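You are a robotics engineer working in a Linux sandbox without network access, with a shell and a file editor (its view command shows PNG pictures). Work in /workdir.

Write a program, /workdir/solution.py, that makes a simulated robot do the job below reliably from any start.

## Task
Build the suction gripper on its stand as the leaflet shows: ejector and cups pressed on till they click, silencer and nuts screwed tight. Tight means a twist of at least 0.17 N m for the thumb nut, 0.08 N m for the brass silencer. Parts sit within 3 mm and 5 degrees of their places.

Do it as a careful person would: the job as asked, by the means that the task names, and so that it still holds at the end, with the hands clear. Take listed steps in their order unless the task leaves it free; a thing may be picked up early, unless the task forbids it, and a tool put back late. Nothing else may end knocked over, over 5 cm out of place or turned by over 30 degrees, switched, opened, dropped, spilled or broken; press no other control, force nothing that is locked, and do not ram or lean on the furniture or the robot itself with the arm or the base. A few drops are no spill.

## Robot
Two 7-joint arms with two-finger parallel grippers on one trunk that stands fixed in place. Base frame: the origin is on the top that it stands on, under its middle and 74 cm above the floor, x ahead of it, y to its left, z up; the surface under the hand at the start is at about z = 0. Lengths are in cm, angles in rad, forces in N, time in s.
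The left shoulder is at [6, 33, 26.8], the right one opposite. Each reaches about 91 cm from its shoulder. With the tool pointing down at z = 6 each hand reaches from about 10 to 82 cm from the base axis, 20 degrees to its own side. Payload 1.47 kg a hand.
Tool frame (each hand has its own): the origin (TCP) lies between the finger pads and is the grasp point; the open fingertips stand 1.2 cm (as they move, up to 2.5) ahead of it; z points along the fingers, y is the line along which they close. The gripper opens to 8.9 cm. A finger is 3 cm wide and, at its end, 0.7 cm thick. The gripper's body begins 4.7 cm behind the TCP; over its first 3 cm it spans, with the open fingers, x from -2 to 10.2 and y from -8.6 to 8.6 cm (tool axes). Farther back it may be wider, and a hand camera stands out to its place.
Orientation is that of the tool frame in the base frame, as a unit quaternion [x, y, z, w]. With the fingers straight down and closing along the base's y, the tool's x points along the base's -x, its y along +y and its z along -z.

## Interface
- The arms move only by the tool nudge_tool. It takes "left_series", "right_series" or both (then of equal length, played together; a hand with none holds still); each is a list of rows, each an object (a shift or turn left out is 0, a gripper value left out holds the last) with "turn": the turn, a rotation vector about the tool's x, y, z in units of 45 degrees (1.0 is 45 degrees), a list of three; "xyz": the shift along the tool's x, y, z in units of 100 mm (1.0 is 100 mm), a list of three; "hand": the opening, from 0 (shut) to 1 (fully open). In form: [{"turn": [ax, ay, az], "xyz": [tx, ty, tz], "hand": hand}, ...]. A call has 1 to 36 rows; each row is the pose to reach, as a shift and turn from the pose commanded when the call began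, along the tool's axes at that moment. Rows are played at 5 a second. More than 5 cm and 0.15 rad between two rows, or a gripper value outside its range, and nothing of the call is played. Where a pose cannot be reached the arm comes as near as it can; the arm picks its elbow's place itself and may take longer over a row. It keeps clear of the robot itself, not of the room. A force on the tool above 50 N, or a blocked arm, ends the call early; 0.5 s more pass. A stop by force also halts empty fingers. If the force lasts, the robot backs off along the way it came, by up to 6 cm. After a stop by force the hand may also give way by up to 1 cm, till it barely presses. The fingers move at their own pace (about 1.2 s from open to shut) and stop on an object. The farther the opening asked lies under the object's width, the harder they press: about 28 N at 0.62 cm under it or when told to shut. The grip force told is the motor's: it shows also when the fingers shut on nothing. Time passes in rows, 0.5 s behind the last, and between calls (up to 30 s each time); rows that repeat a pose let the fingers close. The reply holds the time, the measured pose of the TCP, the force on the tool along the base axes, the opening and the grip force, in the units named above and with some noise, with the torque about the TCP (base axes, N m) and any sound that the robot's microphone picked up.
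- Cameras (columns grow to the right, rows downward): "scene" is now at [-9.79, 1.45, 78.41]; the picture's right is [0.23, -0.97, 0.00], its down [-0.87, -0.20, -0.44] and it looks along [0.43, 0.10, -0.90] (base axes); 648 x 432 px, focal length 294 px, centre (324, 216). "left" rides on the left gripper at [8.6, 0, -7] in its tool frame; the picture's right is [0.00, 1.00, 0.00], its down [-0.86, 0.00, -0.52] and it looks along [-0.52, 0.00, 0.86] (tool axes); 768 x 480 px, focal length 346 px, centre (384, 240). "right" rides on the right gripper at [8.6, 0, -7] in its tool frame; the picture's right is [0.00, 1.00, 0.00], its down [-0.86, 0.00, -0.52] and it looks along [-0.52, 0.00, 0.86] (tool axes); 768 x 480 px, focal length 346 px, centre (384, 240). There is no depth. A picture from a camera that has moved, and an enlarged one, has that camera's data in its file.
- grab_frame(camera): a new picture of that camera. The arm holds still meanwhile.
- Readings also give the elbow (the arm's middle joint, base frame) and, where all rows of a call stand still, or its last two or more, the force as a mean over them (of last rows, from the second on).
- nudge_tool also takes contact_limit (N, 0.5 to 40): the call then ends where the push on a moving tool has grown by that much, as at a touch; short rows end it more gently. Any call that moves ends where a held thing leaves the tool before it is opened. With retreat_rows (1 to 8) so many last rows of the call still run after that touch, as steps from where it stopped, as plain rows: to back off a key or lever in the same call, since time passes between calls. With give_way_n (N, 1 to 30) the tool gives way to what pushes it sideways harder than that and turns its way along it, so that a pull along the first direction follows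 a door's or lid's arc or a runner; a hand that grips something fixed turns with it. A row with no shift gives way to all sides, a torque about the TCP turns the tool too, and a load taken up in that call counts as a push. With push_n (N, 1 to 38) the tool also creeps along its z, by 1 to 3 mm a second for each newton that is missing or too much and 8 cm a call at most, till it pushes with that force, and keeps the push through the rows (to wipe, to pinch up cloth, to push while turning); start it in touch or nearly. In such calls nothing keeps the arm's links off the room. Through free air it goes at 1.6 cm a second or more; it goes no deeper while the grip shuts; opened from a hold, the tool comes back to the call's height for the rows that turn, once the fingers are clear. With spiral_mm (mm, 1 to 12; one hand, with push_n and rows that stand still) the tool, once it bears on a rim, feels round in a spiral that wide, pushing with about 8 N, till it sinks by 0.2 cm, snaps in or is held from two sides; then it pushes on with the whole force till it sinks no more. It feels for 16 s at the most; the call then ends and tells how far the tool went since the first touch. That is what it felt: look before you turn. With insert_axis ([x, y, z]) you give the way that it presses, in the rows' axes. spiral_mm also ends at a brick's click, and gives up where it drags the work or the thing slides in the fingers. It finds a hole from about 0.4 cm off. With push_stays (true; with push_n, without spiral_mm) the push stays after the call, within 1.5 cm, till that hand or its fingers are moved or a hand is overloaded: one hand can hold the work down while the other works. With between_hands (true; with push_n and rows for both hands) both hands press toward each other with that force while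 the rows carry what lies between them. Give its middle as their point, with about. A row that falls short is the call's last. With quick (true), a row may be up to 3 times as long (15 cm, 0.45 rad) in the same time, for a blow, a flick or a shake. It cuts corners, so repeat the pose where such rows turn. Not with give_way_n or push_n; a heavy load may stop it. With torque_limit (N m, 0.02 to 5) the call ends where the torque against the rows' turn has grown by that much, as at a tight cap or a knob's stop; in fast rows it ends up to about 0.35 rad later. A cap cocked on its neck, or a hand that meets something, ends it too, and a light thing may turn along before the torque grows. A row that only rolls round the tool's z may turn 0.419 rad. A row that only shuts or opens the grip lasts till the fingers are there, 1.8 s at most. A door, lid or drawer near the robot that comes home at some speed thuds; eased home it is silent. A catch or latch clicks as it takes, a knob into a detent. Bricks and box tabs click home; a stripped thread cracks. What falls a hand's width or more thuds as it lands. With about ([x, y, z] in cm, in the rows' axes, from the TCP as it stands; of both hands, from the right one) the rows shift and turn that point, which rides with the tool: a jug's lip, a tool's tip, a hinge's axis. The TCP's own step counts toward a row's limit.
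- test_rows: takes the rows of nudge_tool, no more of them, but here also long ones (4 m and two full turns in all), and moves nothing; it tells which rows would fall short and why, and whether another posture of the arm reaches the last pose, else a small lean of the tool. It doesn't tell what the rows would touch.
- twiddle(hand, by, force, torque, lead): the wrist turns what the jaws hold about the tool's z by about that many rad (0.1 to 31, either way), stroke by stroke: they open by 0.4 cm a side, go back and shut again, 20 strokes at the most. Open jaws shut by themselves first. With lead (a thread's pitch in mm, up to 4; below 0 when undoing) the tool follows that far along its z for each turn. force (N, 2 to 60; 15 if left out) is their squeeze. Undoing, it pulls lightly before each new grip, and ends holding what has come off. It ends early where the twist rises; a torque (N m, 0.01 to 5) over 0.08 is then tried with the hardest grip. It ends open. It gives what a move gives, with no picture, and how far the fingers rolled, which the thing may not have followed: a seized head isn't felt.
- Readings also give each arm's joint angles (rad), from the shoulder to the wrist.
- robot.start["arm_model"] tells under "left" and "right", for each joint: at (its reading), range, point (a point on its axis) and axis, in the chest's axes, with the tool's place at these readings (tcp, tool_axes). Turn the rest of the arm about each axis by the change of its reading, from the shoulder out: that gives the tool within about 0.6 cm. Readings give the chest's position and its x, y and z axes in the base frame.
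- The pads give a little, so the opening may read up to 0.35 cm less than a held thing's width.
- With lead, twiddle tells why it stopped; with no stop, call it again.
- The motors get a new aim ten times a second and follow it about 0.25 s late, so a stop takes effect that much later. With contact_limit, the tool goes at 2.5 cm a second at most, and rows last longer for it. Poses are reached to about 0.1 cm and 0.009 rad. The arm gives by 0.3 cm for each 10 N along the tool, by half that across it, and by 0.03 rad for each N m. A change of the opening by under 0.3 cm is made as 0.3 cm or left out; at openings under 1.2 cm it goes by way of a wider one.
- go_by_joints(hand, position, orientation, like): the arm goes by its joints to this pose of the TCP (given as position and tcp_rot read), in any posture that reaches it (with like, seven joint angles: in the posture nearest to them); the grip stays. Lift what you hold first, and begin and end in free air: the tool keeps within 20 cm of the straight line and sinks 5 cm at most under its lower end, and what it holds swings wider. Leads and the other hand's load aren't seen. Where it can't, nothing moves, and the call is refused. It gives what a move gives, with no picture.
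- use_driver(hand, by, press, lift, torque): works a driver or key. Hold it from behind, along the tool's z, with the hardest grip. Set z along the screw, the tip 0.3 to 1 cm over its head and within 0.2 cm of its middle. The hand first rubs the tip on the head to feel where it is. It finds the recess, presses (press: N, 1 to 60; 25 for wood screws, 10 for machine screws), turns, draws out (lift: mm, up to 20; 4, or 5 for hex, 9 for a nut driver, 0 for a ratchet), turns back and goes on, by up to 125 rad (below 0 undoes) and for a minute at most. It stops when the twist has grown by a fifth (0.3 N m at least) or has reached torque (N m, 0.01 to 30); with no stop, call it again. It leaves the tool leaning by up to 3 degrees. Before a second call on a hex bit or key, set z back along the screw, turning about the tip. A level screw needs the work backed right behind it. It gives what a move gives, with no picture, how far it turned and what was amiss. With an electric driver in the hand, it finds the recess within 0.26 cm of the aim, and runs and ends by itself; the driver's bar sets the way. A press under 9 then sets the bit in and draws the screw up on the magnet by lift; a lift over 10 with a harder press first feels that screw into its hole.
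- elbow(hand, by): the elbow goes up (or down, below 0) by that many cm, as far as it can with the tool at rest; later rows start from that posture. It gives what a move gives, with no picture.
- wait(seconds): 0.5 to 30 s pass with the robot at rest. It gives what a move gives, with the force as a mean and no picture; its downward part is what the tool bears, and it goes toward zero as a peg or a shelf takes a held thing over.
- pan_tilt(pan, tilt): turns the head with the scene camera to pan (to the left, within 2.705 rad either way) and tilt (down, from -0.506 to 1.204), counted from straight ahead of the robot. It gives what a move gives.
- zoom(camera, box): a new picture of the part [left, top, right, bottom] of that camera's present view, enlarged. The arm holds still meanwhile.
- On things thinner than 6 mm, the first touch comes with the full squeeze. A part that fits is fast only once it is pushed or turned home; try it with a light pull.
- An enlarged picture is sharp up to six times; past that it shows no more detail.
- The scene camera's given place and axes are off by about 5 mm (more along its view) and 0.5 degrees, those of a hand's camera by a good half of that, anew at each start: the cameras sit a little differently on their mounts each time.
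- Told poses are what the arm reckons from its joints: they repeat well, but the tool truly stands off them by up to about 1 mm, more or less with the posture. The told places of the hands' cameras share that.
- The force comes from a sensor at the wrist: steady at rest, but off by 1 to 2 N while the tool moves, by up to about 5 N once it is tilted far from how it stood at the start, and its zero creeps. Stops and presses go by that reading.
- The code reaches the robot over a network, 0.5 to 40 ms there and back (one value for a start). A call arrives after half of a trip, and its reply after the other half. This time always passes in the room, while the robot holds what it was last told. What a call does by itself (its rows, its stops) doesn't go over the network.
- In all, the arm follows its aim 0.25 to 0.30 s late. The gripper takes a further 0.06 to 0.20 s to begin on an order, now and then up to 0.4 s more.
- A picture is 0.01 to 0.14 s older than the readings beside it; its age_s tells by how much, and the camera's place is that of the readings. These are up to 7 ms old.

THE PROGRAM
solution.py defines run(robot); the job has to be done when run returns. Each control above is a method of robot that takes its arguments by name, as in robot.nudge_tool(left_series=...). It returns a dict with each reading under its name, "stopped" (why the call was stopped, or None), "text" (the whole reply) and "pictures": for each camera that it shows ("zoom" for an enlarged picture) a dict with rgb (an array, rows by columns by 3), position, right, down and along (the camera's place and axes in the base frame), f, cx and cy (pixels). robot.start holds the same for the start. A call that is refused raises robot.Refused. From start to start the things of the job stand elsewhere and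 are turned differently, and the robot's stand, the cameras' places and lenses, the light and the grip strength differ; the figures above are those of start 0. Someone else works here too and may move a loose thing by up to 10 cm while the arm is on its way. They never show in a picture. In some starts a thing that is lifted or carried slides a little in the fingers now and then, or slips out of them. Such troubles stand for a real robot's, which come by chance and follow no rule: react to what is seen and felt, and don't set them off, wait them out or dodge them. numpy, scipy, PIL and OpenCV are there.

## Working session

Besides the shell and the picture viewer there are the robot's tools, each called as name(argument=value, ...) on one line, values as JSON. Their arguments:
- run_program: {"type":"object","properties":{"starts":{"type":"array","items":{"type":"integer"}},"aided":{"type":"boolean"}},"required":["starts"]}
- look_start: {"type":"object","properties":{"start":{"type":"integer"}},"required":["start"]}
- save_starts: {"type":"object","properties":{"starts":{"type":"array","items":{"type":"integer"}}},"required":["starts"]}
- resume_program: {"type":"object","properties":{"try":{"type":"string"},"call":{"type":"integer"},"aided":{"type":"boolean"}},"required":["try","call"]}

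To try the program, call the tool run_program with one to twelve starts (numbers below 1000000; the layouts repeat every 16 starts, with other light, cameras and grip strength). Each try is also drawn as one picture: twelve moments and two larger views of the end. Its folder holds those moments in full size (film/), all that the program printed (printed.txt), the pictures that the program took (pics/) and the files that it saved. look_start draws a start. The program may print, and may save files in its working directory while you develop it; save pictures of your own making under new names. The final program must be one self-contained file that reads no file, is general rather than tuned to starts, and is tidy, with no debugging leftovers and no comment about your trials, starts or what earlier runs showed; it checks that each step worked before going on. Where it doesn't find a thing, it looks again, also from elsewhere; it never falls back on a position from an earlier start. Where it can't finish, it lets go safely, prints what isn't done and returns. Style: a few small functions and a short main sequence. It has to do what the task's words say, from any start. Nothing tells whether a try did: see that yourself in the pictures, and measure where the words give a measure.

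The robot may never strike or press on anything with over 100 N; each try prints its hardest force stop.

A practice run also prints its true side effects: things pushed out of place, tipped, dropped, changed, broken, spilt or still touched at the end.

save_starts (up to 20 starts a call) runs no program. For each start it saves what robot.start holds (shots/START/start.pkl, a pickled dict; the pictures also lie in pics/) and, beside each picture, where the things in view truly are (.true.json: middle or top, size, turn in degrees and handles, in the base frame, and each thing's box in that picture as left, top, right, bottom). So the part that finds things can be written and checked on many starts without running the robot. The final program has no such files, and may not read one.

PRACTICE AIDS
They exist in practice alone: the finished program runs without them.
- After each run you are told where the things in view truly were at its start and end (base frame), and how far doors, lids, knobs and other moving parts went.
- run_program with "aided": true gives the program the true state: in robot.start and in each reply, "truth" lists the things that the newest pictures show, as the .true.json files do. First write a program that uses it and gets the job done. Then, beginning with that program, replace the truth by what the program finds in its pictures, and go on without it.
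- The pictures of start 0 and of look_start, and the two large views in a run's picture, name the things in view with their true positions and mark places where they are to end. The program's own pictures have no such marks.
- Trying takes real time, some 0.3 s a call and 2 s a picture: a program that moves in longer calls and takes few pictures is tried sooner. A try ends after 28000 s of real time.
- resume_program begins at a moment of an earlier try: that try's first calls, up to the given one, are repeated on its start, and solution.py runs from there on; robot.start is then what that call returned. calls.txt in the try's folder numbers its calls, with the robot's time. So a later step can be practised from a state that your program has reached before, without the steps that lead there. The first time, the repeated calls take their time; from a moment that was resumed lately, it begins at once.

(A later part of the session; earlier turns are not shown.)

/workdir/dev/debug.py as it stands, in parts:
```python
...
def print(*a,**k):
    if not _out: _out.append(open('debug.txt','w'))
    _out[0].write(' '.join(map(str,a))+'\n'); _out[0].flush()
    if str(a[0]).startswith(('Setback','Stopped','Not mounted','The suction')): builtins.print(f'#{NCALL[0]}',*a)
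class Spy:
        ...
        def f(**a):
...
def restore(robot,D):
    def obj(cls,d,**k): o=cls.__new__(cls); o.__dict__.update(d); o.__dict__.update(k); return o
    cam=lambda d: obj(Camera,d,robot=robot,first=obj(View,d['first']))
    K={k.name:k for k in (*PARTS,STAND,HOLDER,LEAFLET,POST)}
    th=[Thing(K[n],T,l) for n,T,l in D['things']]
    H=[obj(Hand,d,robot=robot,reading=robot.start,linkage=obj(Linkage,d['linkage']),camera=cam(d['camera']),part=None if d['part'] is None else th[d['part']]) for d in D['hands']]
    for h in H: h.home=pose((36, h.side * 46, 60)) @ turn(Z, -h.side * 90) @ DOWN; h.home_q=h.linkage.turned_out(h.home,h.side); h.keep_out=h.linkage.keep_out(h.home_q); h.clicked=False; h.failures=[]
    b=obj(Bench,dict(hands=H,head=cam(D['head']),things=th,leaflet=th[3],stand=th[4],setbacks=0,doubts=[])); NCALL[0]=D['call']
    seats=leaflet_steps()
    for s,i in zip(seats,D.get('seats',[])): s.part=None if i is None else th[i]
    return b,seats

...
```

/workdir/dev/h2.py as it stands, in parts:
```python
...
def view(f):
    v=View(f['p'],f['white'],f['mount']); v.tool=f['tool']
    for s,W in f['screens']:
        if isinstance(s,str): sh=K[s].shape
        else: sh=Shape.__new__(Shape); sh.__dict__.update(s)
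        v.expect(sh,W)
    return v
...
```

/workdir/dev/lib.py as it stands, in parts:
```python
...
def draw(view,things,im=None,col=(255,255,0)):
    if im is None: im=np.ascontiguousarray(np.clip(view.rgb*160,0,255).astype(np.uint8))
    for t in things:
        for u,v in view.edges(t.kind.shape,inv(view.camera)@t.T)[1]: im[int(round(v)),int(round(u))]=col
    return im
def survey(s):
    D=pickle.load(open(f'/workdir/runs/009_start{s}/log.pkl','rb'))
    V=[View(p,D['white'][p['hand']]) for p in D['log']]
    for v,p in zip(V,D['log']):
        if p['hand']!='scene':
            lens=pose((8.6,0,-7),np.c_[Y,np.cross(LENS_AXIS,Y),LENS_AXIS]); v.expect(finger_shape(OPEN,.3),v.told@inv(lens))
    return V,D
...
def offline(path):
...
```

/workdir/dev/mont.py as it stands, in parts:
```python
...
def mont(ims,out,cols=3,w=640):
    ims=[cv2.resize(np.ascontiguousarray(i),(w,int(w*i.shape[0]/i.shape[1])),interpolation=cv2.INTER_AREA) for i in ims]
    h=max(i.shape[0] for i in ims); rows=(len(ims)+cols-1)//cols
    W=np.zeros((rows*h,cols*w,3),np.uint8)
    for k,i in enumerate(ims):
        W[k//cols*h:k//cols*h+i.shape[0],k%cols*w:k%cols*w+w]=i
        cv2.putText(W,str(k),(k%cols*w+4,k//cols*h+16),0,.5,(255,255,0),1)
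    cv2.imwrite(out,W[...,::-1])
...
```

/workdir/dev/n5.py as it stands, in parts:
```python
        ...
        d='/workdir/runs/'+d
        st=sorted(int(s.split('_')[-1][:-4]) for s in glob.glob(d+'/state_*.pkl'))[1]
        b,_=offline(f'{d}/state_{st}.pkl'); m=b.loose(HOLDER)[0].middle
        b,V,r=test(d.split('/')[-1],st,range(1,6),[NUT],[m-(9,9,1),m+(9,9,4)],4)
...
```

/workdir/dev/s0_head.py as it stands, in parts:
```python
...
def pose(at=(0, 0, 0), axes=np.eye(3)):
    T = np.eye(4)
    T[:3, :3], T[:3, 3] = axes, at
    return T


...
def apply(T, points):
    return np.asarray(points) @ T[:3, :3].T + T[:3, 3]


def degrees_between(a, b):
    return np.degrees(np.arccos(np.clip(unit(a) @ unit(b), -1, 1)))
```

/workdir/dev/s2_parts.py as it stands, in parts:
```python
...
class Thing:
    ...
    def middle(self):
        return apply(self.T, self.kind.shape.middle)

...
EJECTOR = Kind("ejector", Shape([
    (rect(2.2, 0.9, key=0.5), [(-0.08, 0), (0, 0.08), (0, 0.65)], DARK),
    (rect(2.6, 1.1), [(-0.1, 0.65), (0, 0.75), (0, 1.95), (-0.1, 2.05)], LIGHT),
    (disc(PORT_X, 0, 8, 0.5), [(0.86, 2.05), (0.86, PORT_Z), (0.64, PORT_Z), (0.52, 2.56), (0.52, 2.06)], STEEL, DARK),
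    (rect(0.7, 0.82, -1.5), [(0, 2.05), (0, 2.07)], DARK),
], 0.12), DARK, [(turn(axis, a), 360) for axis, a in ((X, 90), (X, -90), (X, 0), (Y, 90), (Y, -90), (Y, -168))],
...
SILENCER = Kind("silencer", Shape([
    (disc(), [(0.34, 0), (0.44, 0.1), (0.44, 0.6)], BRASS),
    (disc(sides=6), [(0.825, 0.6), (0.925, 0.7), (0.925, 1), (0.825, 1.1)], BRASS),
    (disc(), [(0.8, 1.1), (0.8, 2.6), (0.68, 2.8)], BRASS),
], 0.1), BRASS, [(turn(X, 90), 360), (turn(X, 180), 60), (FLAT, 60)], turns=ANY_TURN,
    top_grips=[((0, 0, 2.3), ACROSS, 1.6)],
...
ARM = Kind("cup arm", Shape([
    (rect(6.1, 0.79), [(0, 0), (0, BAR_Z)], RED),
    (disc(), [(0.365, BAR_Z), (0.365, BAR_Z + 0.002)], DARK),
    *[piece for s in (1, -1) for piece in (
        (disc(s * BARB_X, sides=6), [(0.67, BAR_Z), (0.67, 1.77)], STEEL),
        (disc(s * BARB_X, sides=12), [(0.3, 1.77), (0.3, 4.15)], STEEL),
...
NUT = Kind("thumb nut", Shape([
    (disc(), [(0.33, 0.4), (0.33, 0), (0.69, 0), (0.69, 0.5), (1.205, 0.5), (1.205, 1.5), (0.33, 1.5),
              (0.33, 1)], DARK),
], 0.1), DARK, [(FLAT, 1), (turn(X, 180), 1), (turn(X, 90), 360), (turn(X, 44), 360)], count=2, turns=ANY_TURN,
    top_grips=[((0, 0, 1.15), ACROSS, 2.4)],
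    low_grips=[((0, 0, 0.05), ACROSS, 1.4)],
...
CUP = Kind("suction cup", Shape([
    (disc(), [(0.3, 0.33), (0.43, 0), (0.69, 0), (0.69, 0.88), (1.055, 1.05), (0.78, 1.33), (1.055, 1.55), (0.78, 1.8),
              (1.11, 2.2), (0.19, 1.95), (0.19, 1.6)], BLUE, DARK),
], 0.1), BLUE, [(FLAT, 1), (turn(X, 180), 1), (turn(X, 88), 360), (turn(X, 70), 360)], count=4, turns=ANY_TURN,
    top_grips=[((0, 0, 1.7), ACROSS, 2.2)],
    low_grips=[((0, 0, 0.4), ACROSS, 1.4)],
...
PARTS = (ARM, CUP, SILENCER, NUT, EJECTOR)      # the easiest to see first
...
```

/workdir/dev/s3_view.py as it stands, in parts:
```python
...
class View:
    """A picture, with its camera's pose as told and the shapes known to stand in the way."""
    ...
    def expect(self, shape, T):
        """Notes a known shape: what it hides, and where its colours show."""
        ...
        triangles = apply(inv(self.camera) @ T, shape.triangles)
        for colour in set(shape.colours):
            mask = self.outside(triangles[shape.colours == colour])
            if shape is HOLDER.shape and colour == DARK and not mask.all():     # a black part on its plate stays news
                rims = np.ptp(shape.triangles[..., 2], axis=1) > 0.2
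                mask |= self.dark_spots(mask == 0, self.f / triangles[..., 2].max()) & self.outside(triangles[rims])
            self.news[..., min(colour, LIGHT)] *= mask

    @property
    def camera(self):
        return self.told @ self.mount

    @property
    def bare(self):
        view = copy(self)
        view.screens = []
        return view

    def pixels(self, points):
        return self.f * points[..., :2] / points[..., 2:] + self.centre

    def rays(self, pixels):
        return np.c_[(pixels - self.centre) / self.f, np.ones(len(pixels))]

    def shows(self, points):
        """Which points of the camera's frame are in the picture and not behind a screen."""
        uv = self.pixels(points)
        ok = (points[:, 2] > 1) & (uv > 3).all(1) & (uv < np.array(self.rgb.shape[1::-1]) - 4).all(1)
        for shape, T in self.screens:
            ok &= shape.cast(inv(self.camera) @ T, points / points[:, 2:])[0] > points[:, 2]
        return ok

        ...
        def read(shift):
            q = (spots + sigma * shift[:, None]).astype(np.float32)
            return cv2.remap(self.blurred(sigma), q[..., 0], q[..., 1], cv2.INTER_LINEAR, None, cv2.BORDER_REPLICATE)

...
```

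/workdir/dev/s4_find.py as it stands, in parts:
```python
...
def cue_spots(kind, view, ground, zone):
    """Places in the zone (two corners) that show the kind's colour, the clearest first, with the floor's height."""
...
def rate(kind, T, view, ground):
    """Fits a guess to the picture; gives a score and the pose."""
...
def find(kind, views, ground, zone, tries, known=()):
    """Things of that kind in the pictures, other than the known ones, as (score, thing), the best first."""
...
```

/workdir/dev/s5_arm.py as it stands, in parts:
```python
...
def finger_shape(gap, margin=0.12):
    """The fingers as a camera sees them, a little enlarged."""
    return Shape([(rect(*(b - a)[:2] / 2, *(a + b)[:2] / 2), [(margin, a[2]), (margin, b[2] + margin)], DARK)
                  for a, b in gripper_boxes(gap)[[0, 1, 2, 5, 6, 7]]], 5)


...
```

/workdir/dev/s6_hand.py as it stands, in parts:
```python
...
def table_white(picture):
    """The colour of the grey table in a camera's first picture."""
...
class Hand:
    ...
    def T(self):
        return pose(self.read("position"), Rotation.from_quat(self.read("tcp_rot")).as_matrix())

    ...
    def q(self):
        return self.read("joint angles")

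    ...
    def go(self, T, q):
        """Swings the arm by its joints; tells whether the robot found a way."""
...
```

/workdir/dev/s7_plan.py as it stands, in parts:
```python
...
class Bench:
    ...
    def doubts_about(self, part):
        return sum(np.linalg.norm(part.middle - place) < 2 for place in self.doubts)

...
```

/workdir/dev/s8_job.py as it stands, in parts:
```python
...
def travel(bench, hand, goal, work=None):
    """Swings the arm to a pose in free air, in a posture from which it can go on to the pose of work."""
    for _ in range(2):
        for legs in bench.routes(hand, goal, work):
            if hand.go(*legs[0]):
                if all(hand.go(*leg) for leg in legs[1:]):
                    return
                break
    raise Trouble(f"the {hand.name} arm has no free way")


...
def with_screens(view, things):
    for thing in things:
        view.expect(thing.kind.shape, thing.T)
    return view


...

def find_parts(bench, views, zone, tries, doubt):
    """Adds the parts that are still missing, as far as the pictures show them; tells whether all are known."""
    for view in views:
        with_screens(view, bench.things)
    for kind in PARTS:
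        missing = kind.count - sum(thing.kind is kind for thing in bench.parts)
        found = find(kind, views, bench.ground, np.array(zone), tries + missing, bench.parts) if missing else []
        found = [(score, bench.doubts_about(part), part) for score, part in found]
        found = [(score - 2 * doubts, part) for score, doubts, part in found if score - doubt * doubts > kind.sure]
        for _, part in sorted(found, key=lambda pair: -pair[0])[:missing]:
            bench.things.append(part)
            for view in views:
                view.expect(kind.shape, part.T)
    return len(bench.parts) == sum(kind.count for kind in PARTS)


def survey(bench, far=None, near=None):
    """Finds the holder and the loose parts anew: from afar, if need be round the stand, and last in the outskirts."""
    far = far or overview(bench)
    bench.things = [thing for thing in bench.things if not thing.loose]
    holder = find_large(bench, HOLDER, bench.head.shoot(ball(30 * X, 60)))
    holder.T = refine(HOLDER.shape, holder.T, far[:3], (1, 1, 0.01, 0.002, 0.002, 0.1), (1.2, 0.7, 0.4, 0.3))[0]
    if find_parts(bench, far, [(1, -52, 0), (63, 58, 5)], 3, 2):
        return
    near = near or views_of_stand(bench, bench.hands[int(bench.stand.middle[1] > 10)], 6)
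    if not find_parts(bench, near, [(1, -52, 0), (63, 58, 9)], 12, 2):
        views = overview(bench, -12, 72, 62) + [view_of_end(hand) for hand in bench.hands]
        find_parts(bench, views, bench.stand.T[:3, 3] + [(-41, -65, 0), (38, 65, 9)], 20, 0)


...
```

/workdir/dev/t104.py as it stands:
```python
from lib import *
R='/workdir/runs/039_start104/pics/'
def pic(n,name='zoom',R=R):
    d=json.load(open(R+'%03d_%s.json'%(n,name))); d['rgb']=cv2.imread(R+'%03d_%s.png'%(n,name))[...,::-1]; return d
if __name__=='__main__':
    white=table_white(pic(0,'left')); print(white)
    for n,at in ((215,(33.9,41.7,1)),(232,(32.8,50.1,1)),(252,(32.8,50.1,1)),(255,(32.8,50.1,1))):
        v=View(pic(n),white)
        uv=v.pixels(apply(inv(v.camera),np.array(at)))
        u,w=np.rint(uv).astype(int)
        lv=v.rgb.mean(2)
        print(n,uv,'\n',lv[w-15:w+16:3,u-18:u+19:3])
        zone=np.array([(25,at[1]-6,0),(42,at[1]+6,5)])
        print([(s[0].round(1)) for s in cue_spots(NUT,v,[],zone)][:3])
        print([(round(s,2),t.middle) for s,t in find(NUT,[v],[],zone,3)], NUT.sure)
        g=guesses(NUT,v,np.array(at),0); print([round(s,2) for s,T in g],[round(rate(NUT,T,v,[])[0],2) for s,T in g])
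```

View /workdir/runs/039_start103/film.png

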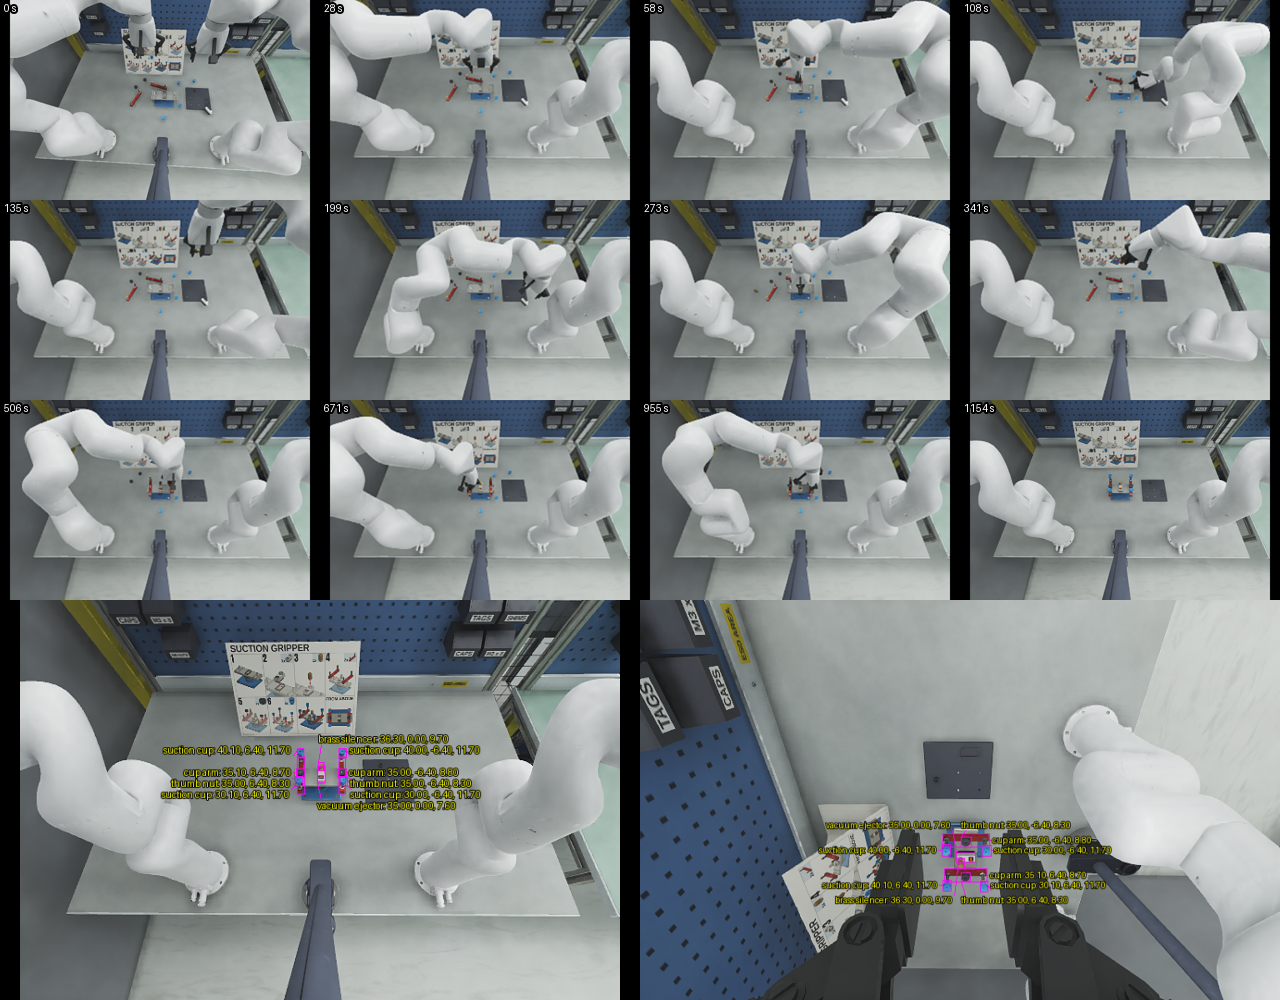

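```bash
cd /workdir/dev; mkdir -p ../dev_bak6; cp s[0-9]_*.py ../dev_bak6/; sed -i 's/K={k.name:k for k in (\*PARTS,STAND,HOLDER,LEAFLET,POST)}/K={k.name:k for k in (*PARTS,STAND,HOLDER,LEAFLET,POST)}; K["post"]=POST/' debug.py
cat > n3.py <<'E'
from lib import *
def evened(view, power=2, width=4.5):
    v = copy(view)
    cm = view.f * -view.camera[2, 2] / view.camera[2, 3]
    level = cv2.GaussianBlur(view.rgb.mean(2), (0, 0), 1)
    about = cv2.blur(cv2.morphologyEx(level, cv2.MORPH_CLOSE, np.ones((int(width * cm) | 1,) * 2)), (int(cm)|1,)*2)
    v.rgb, v.blurs = view.rgb * (level ** (power-1) / (about+0.02) ** power)[..., None], {}
    return v
def load(run):
    d='/workdir/runs/'+run; st=sorted(int(f.split('_')[-1][:-4]) for f in glob.glob(d+'/state_*.pkl'))[1]
    b,seats=offline(f'{d}/state_{st}.pkl'); L=pickle.load(open(d+'/log.pkl','rb'))
    return b,L
def mk(b,p,things):
    cams={c.name:c for c in (b.head,*[h.camera for h in b.hands])}
    c=cams[p['hand']]; v=View(p,c.white,c.mount)
    if c.name!='scene':
        h=b.hands[c.name=='right']; v.tool=v.told@inv(h.lens); v.expect(finger_shape(8.88),v.tool)
    return with_screens(v,things)
def report(V,b,known,nuts,zone,tries):
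    r=find(NUT,V,b.ground,np.array(zone),tries,known)
    good=[max([s for s,t in r if np.linalg.norm(t.middle-n.middle)<1.5],default=-9) for n in nuts]
    bad=[(s,t) for s,t in r if all(np.linalg.norm(t.middle-n.middle)>=1.5 for n in nuts)]
    return ' '.join('%4.1f'%g for g in good)+' | '+('%4.1f %s'%(bad[0][0],bad[0][1].middle.round(0)) if bad else '   -')
if __name__=='__main__':
  for run in sys.argv[1:]:
    b,L=load(run); nuts=[t for t in b.things if t.kind is NUT]
    things=[t for t in b.things if t.kind not in (NUT,EJECTOR)]; known=[t for t in things if t.kind in PARTS]
    V=[mk(b,p,things) for p in L[1:6]]; Z1=[(1, -52, 0), (63, 58, 5)]
    print(run[4:],'plain',report(V,b,known,nuts,Z1,5).ljust(36),'even',report([evened(v) for v in V],b,known,nuts,Z1,5).ljust(36),'hands plain',report(V[3:],b,known,nuts,Z1,5)[:9],'even',report([evened(v) for v in V[3:]],b,known,nuts,Z1,5)[:9],flush=True)
E
(OMP_NUM_THREADS=1 timeout 550 python3 n3.py 031_start8{2,3,4,5,6,7,8,9} > /tmp/a.txt 2>&1 &  OMP_NUM_THREADS=1 timeout 550 python3 n3.py 035_start9{0,1,2,3,4,5,6,7} > /tmp/b.txt 2>&1; wait); cat /tmp/a.txt /tmp/b.txt
```

```text
start82 plain 10.1  7.8 |  3.7 [58. 31.  1.]       even 10.2 10.2 |  4.2 [ 27. -50.   1.]    hands plain -9.0 -9.0 even -9.0 10.2
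start83 plain  9.5  9.2 |  3.6 [33. -1.  2.]       even  9.8  9.8 |  4.5 [33. 23.  1.]       hands plain -9.0 -9.0 even  9.5  9.5
start84 plain 10.0  9.9 |  3.7 [34. 23.  1.]       even -9.0 10.1 |  5.0 [ 29. -20.   1.]    hands plain -9.0  8.7 even -9.0 10.0
start85 plain  9.5  8.9 |  2.7 [61. 37.  1.]       even 10.4  9.7 |  3.5 [60. 37.  1.]       hands plain -9.0  5.4 even -9.0  9.3
start86 plain 10.0  9.8 |  2.7 [-0. -5.  1.]       even 10.4 10.1 |  4.9 [52. -9.  1.]       hands plain -9.0  2.3 even  9.4  9.6
start87 plain  9.6  9.6 |  3.1 [ 26. -27.   1.]    even 10.0  9.9 |  5.2 [ 26. -28.   1.]    hands plain  6.6 -9.0 even 10.0  9.9
start88 plain 10.8  7.8 |  3.0 [ 17. -13.   1.]    even 11.1  9.5 |  5.2 [ 17. -13.   1.]    hands plain -9.0  4.2 even -9.0  5.7
start89 plain 10.1  9.8 |  2.1 [ 20. -23.   1.]    even 10.4 10.0 |  5.6 [ 20. -23.   1.]    hands plain  9.7  8.8 even -9.0  9.8
start90 plain 10.0 10.0 |  2.7 [55. 20.  1.]       even 10.3 10.2 |  4.3 [28.  8.  1.]       hands plain -9.0 -9.0 even  9.0  9.2
start91 plain  9.9  9.5 |  5.9 [ 37. -41.   1.]    even 10.3 10.2 |  6.1 [ 37. -41.   1.]    hands plain -9.0  2.7 even  9.8  9.9
start92 plain 10.0  9.9 |  2.3 [34. 13.  1.]       even 10.5 10.2 |  5.0 [ 21. -14.   1.]    hands plain -9.0 -9.0 even  9.1  9.1
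start93 plain  9.2  9.0 |  4.7 [ 26. -14.   1.]    even  9.7  9.5 |  6.0 [ 26. -14.   1.]    hands plain  4.5  3.2 even  8.9  8.6
start94 plain  9.0  6.9 |  2.8 [57. 18.  1.]       even  9.6  9.0 |  5.4 [ 13. -10.   1.]    hands plain  6.7  6.9 even  9.6  7.1
start95 plain  9.9  6.2 |  5.2 [ 46. -31.   1.]    even 10.3 10.0 |  6.0 [ 47. -30.   1.]    hands plain  6.7  4.4 even  9.5  9.5
start96 plain  9.9  9.8 |    -                     even 10.4 10.2 |  4.0 [14.  6.  1.]       hands plain -9.0  2.5 even -9.0  8.9
start97 plain 10.4 10.0 |  3.1 [64. 20.  1.]       even 10.5 10.3 |  4.6 [63. 20.  1.]       hands plain  6.1  7.3 even  8.8  9.3
```

```bash
cd /workdir/dev; cat > n4.py <<'E'
from n3 import *
from t104 import pic
b,L=load('031_start88')
for c in (b.head,*[h.camera for h in b.hands]): c.white=table_white(pic(0,c.name)); c.mount=np.eye(4)
things=[t for t in b.things if t.kind not in PARTS]
nut=Thing(NUT,pose((32.6,50.1,0)))
def V(ns,hs): return [mk(b,dict(pic(n),hand=h),things) for n,h in zip(ns,hs)]
H=['scene']*3+['left','right','left','right']
Z3=b.stand.T[:3, 3] + [(-41, -65, 0), (38, 65, 9)]
ims=[]
for ns,zone,tries in (((342,343,344,345,346),[(1, -52, 0), (63, 58, 5)],4),((362,363,364,365,366,368,371),Z3,21)):
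    vs=V(ns,H)
    for name,w in (('plain',vs),('even',[evened(v) for v in vs])):
        t=time.time(); r=find(NUT,w,b.ground,np.array(zone),tries,[])
        print(name,'; '.join(f"{s:.1f} {t.middle.round(0)}" for s,t in r[:9]),'%.0fs'%(time.time()-t),flush=True)
ims=[draw(v,[]) for v in (w[1],w[3],w[4])]
b,L=load('031_start84'); print([t.middle for t in b.things if t.kind is NUT])
things=[t for t in b.things if t.kind not in (NUT,EJECTOR)]
ims+=[draw(evened(mk(b,p,things)),[t for t in b.things if t.kind is NUT]) for p in (L[1],L[2],L[4])]
mont(ims,'/workdir/pics/m.png',3,648)
E
OMP_NUM_THREADS=1 timeout 550 python3 n4.py
```

```text
plain 5.1 [49. -3.  1.]; 4.9 [22. -3.  1.]; 4.6 [24. -3.  1.]; 2.8 [16.  2.  1.]; 2.7 [18.  2.  1.]; 2.5 [54. 34.  1.]; 2.1 [25. -2.  2.]; 1.6 [30. 12.  1.]; 0.0 [19.  1.  1.] 4s
even 5.1 [22. -3.  1.]; 4.4 [53. 35.  1.]; 3.4 [39. -1.  1.]; 2.8 [18.  2.  1.]; 2.5 [16.  2.  1.]; 2.4 [ 36. -25.   2.]; 2.1 [39. 12.  1.]; 2.1 [ 1. 39.  1.]; 0.0 [  2. -27.   1.] 4s
plain 7.4 [-11.  65.   1.]; 7.3 [-11.  50.   1.]; 7.3 [-11.  63.   1.]; 7.2 [-11.  68.   1.]; 7.1 [-11.  60.   1.]; 5.9 [14.  9.  1.]; 5.9 [31. 12.  7.]; 5.5 [13. 12.  1.]; 5.5 [49. -3.  1.] 19s
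even 10.3 [32. 50.  1.]; 7.2 [31. 12.  7.]; 7.0 [29. 11.  7.]; 4.7 [53. 34.  1.]; 4.5 [22. -4.  1.]; 4.5 [ -1. -30.   1.]; 4.4 [23. -4.  1.]; 4.4 [47. -4.  1.]; 4.3 [30.  0.  7.] 19s
[array([34.49, 26.43,  0.75]), array([51.42, 25.22,  0.75])]
```

View /workdir/pics/m.png

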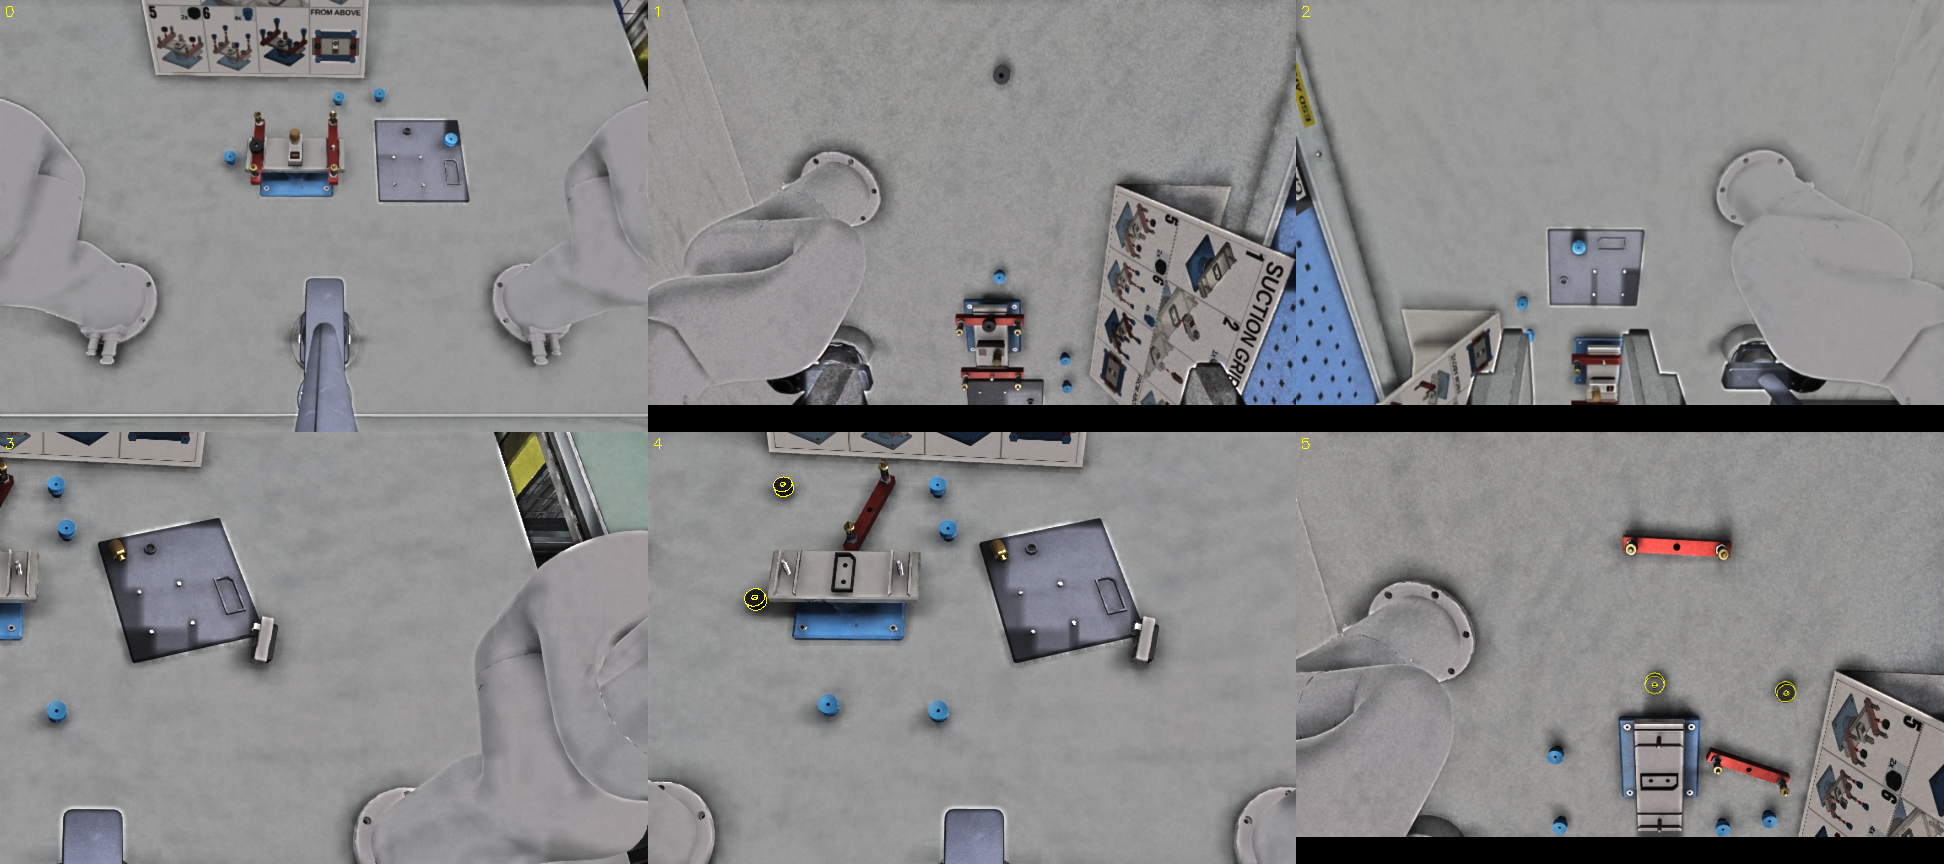

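```bash
cd /workdir/dev; cat > n5.py <<'E'
from n3 import *
for run in sys.argv[1:]:
    b,L=load(run); out=[]
    for kind in (ARM,CUP,SILENCER,EJECTOR):
        true=[t for t in b.things if t.kind is kind]
        things=[t for t in b.things if t.kind not in PARTS[PARTS.index(kind):]]; known=[t for t in things if t.kind in PARTS]
        V=[mk(b,p,things) for p in L[4:6]]
        vis=[t for t in true if any(v.shows(apply(inv(v.camera),t.cloud)).mean()>0.7 for v in V) and abs(t.middle[1])>14]
        if not vis: continue
        r=find(kind,V,b.ground,np.array([(1, -52, 0), (63, 58, 5)]),3+len(true),known)
        for n in vis:
            s=max([s for s,t in r if np.linalg.norm(t.middle-n.middle)<1.5],default=-9)
            out.append(f"{'**' if s<kind.sure+.3 else ''}{kind.name[-4:]}({n.middle[0]:.0f},{n.middle[1]:.0f}){s:.1f}")
    print(run[4:],' '.join(out),flush=True)
E
(OMP_NUM_THREADS=1 timeout 560 python3 n5.py 031_start8{2,3,4,5,6,7,8,9} > /tmp/a.txt 2>&1 &  OMP_NUM_THREADS=1 timeout 560 python3 n5.py 035_start9{0,1,2,3,4,5,6,7} > /tmp/b.txt 2>&1; wait); cat /tmp/a.txt /tmp/b.txt
```

```text
start82 ** arm(31,26)0.6  arm(31,41)4.4  cup(12,-16)6.8  cup(44,16)6.0 ctor(31,-30)6.7
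start83  arm(25,34)5.5  arm(14,22)4.5  cup(42,-15)7.3  cup(37,-23)6.1
start84  arm(37,43)5.4  cup(21,16)6.0 ctor(29,-19)6.1
start85  arm(24,18)4.4  cup(21,-21)6.6 ctor(49,-24)7.9
start86  arm(37,29)4.9  cup(26,17)5.7 ncer(39,-30)4.4
start87  arm(35,19)4.9  cup(51,-21)6.9 ctor(27,-28)5.3
start88  arm(35,29)4.7  arm(18,21)4.4  cup(35,-23)7.2  cup(32,17)6.1 ncer(37,18)4.6
start89  arm(31,35)5.4  cup(29,-18)6.4  cup(28,22)6.4 ctor(22,-25)5.1
start90 ctor(52,-27)6.6
start91  cup(23,-32)7.1  cup(31,-23)5.8 ncer(39,-15)3.6 ctor(35,-41)5.7
start92  arm(50,34)4.7  cup(33,17)5.6  cup(26,-27)6.0  cup(50,-26)5.9 ctor(21,-15)6.7
start93 ** arm(7,16)2.2  arm(38,40)4.3  cup(12,-19)6.2
start94  arm(34,24)4.8  arm(39,18)4.5  cup(41,-23)7.3  cup(49,-22)6.5
start95  arm(50,28)4.8 ncer(35,-43)4.8 ctor(47,-32)6.0
start96  arm(24,31)4.6  cup(10,15)5.8 ncer(25,-23)4.9
start97  cup(35,-37)6.6 ncer(30,-15)4.2 ctor(47,-25)7.0
```

```bash
cd /workdir/dev; cat > n6.py <<'E'
from n3 import *
b,L=load('031_start82'); true=[t for t in b.things if t.kind is ARM]; print([(t.middle,degrees_between(t.T[:3,2],Z)) for t in true])
things=[t for t in b.things if t.kind not in PARTS]
v=mk(b,L[4],things)
r=find(ARM,[v],b.ground,np.array([(1, -52, 0), (63, 58, 5)]),5,[]); print([(round(s,1),t.middle) for s,t in r])
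print([rate(ARM,t.T,v,b.ground)[0] for t in true]); print([s[0].round(0) for s in cue_spots(ARM,v,b.ground,np.array([(1, -52, 0), (63, 58, 5)]))][::15][:10])
mont([draw(v,[]),draw(v,[t for s,t in r])],'/workdir/pics/m.png',2,900)
E
OMP_NUM_THREADS=1 timeout 100 python3 n6.py
```

```text
[(array([30.63, 25.96,  2.6 ]), np.float64(0.609899472150094)), (array([31.09, 41.15,  2.59]), np.float64(0.4803567710520411))]
[(np.float64(4.4), array([31.09, 41.15,  2.59])), (np.float64(0.6), array([31.12, 26.51,  2.59]))]
[np.float64(4.163656302218019), np.float64(4.382953407099942)]
[array([31., 43.,  1.]), array([30., 43.,  1.]), array([32., 38.,  1.]), array([33., 26.,  1.]), array([34., 43.,  1.]), array([33., 27.,  1.]), array([27., 27.,  1.]), array([36., 23.,  1.]), array([31., 24.,  1.]), array([29., 42.,  1.])]
```

View /workdir/pics/m.png

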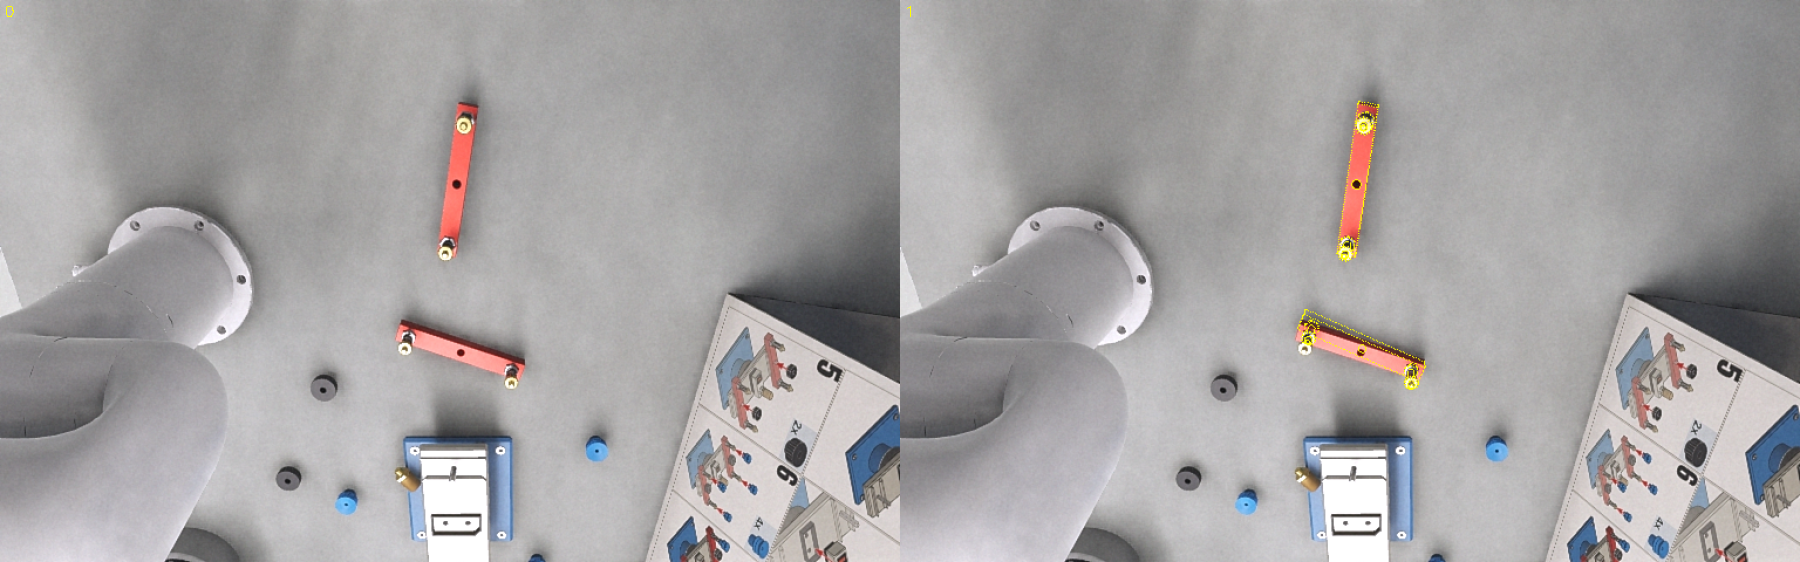

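```bash
cd /workdir/dev; python3 - <<'E'
import re
def sub(f,a,b):
    s=open(f).read(); assert s.count(a)==1,(f,a); open(f,'w').write(s.replace(a,b))
sub('s3_view.py','''    def pixels(self, points):
''','''    @property
    def evened(self):
        """The picture with wide shadows and dark faces evened out, and with small dark spots deepened."""
        view, cm = copy(self), int(abs(self.f * self.camera[2, 2] / self.camera[2, 3])) + 1
        level = cv2.GaussianBlur(self.rgb.mean(2), (0, 0), 1)
        round_about = cv2.blur(cv2.morphologyEx(level, cv2.MORPH_CLOSE, np.ones((4 * cm + 1,) * 2)), (cm, cm))
        view.rgb, view.blurs = self.rgb * (level / (round_about + 0.02) ** 2)[..., None], {}
        return view

    def pixels(self, points):
''')
sub('s8_job.py','''            if hand.go(*legs[0]):
                if all(hand.go(*leg) for leg in legs[1:]):
                    return
                break
''','''            if all(hand.go(*leg) for leg in legs):
                return
''')
a=open('s8_job.py').read(); i=a.index('def find_parts'); j=a.index('def survey')
a=a[:i]+'''def add_parts(bench, kind, views, zone, tries, doubt, sure):
    """Adds the missing parts of a kind whose score, less the doubt for each vain look at that place, is sure."""
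    missing = kind.count - sum(thing.kind is kind for thing in bench.parts)
    found = find(kind, views, bench.ground, np.array(zone), tries + missing, bench.parts) if missing else []
    found = [(score, bench.doubts_about(part), part) for score, part in found]
    found = [(score - 2 * doubts, part) for score, doubts, part in found if score - doubt * doubts > sure]
    for _, part in sorted(found, key=lambda pair: -pair[0])[:missing]:
        bench.things.append(part)
        for view in views:
            view.expect(kind.shape, part.T)


def find_parts(bench, views, zone, tries, doubt):
    """Adds the parts that are still missing, as far as the pictures show them; tells whether all are known."""
    for view in views:
        with_screens(view, bench.things)
    for kind in PARTS:
        if kind is NUT:     # its black top may shine, and a shadow may be just as dark
            add_parts(bench, kind, [view.evened for view in views], zone, tries + 6, 2, kind.sure + 2.5)
        add_parts(bench, kind, views, zone, tries, doubt, kind.sure)
    return len(bench.parts) == sum(kind.count for kind in PARTS)


'''+a[j:]
a=a.replace("[(-41, -65, 0), (38, 65, 9)]","[(-39.5, -63.5, 0), (38, 63.5, 9)]")
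open('s8_job.py','w').write(a)
E
cat > n7.py <<'E'
from lib import *
from n3 import load,mk
def mk0(b,p): return mk(b,p,[])
for run in sys.argv[1:]:
    b,L=load(run); true=b.parts; b.things=[t for t in b.things if t.kind not in PARTS]
    t=time.time(); ok=find_parts(b,[mk0(b,p) for p in L[1:6]],[(1, -52, 0), (63, 58, 5)],3,2)
    odd=[(p.kind.name,p.middle.round(0)) for p in b.parts if not any(q.kind is p.kind and np.linalg.norm(p.middle-q.middle)<1 and abs(p.T[2,2]-q.T[2,2])<.3 for q in true)]
    miss=[(p.kind.name,p.middle.round(0)) for p in true if not any(q.kind is p.kind and np.linalg.norm(p.middle-q.middle)<1 for q in b.parts)]
    print(run,ok,'odd',odd,'miss',miss,'%.0fs'%(time.time()-t),flush=True)
E
(OMP_NUM_THREADS=1 timeout 560 python3 n7.py 031_start8{2,3,4,5,6,7,8,9} 030_start7{4,5,6,7} > /tmp/a.txt 2>&1 &  OMP_NUM_THREADS=1 timeout 560 python3 n7.py 035_start9{0,1,2,3,4,5,6,7} 030_start{78,79,80,81} > /tmp/b.txt 2>&1; wait); cat /tmp/a.txt /tmp/b.txt
```

```text
031_start82 True odd [] miss [] 46s
031_start83 True odd [] miss [] 50s
031_start84 True odd [] miss [] 39s
031_start85 True odd [] miss [] 37s
031_start86 True odd [] miss [] 39s
031_start87 True odd [] miss [] 36s
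031_start88 True odd [] miss [] 37s
031_start89 True odd [] miss [] 42s
030_start74 False odd [] miss [('suction cup', array([35.,  6.,  2.]))] 44s
030_start75 True odd [] miss [] 48s
030_start76 True odd [] miss [] 46s
030_start77 True odd [] miss [] 48s
035_start90 False odd [] miss [('suction cup', array([34.,  6.,  2.]))] 49s
035_start91 True odd [] miss [] 49s
035_start92 True odd [] miss [] 39s
035_start93 True odd [] miss [] 42s
035_start94 True odd [] miss [] 39s
035_start95 True odd [] miss [] 41s
035_start96 True odd [] miss [] 46s
035_start97 True odd [] miss [] 43s
030_start78 True odd [] miss [] 47s
030_start79 True odd [] miss [] 50s
030_start80 True odd [] miss [] 54s
030_start81 True odd [] miss [] 46s
```

```bash
cd /workdir/dev; cat s[0-9]_*.py debug.py > ../solution.py
```

```text
(no output)
```

run_program(starts=[103,104])

```text
start 103: the program ran to its end; ended at 1161 s after 323 calls; force stops 0; side effects: none; picture: runs/040_start103/film.png
truly, at the start (base frame, cm): cup arm middle [45.3, 4.5, 2.6], turned 164.0 degrees; cup arm middle [34.4, 19.2, 2.6], turned -115.0 degrees; thumb nut middle [43.8, 20.5, 0.8], turned 56.0 degrees; suction cup middle [48.6, -9.7, 1.1], turned 65.0 degrees; suction cup middle [21.4, -0.1, 1.1], turned -9.0 degrees; thumb nut middle [50.6, 14.8, 0.8], turned -176.0 degrees; suction cup middle [30.5, -10.2, 1.1], turned 54.0 degrees; suction cup middle [51.1, -20.8, 1.1], turned 52.0 degrees; vacuum ejector middle [27.5, -27.9, 1.7], turned -180.0 degrees; brass silencer middle [39.3, -7.4, 0.8], turned 96.0 degrees; cup holder middle [37.0, -22.5, 0.7], turned -90.0 degrees; leaflet middle [65.9, 8.7, 13.3], turned -89.0 degrees
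truly, at the end (base frame, cm): cup arm middle [35.1, 6.4, 8.8], turned 90.0 degrees; cup arm middle [35.0, -6.4, 8.8], turned 90.0 degrees; thumb nut middle [35.0, -6.4, 8.3], turned -35.0 degrees; suction cup middle [40.0, -6.4, 11.7], turned 111.0 degrees; suction cup middle [30.1, 6.4, 11.7], turned 20.0 degrees; thumb nut middle [35.0, 6.4, 8.3], turned 133.0 degrees; suction cup middle [40.1, 6.4, 11.7], turned 10.0 degrees; suction cup middle [30.0, -6.4, 11.7], turned 82.0 degrees; vacuum ejector middle [35.0, 0.0, 7.6], turned -90.0 degrees; brass silencer middle [36.3, 0.0, 9.7], turned 94.0 degrees
#108 Setback: the ejector does not go onto its seat.
#315 The suction gripper is built.

start 104: the program ran to its end; ended at 1144 s after 296 calls; force stops 0; side effects: none; picture: runs/040_start104/film.png
truly, at the start (base frame, cm): cup arm middle [34.8, 28.9, 2.6], turned -75.0 degrees; cup arm middle [18.0, 21.3, 2.6], turned -86.0 degrees; thumb nut middle [20.5, -1.6, 0.8], turned 29.0 degrees; suction cup middle [35.0, -23.1, 1.9], turned 128.0 degrees; suction cup middle [31.6, 17.1, 1.1], turned -106.0 degrees; thumb nut middle [33.9, 41.7, 0.8], turned 79.0 degrees; suction cup middle [44.8, -2.7, 1.1], turned 159.0 degrees; suction cup middle [45.6, -10.6, 1.1], turned -121.0 degrees; vacuum ejector middle [16.7, -11.0, 1.1], turned 29.0 degrees; brass silencer middle [37.6, 17.7, 0.8], turned -162.0 degrees; cup holder middle [32.0, -17.5, 0.7], turned -90.0 degrees; leaflet middle [60.4, 13.0, 13.3], turned -91.0 degrees
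truly, at the end (base frame, cm): cup arm middle [30.0, -1.4, 8.7], turned -90.0 degrees; cup arm middle [30.1, 11.4, 8.7], turned -90.0 degrees; thumb nut middle [30.0, 11.4, 8.3], turned -135.0 degrees; suction cup middle [25.0, -1.4, 11.7], turned 144.0 degrees; suction cup middle [35.1, 11.4, 11.7], turned -62.0 degrees; thumb nut middle [30.0, -1.4, 8.3], turned 48.0 degrees; suction cup middle [25.1, 11.4, 11.7], turned 172.0 degrees; suction cup middle [35.0, -1.4, 11.7], turned -106.0 degrees; vacuum ejector middle [30.0, 5.0, 7.6], turned -90.0 degrees; brass silencer middle [31.3, 5.0, 9.7], turned 25.0 degrees
#77 Setback: the silencer slipped out of the fingers.
#158 Setback: the thumb nut slipped out of the fingers.
#199 Setback: the thumb nut slipped out of the fingers.
#202 Setback: the thumb nut is not on its seat.
#296 The suction gripper is built.
```

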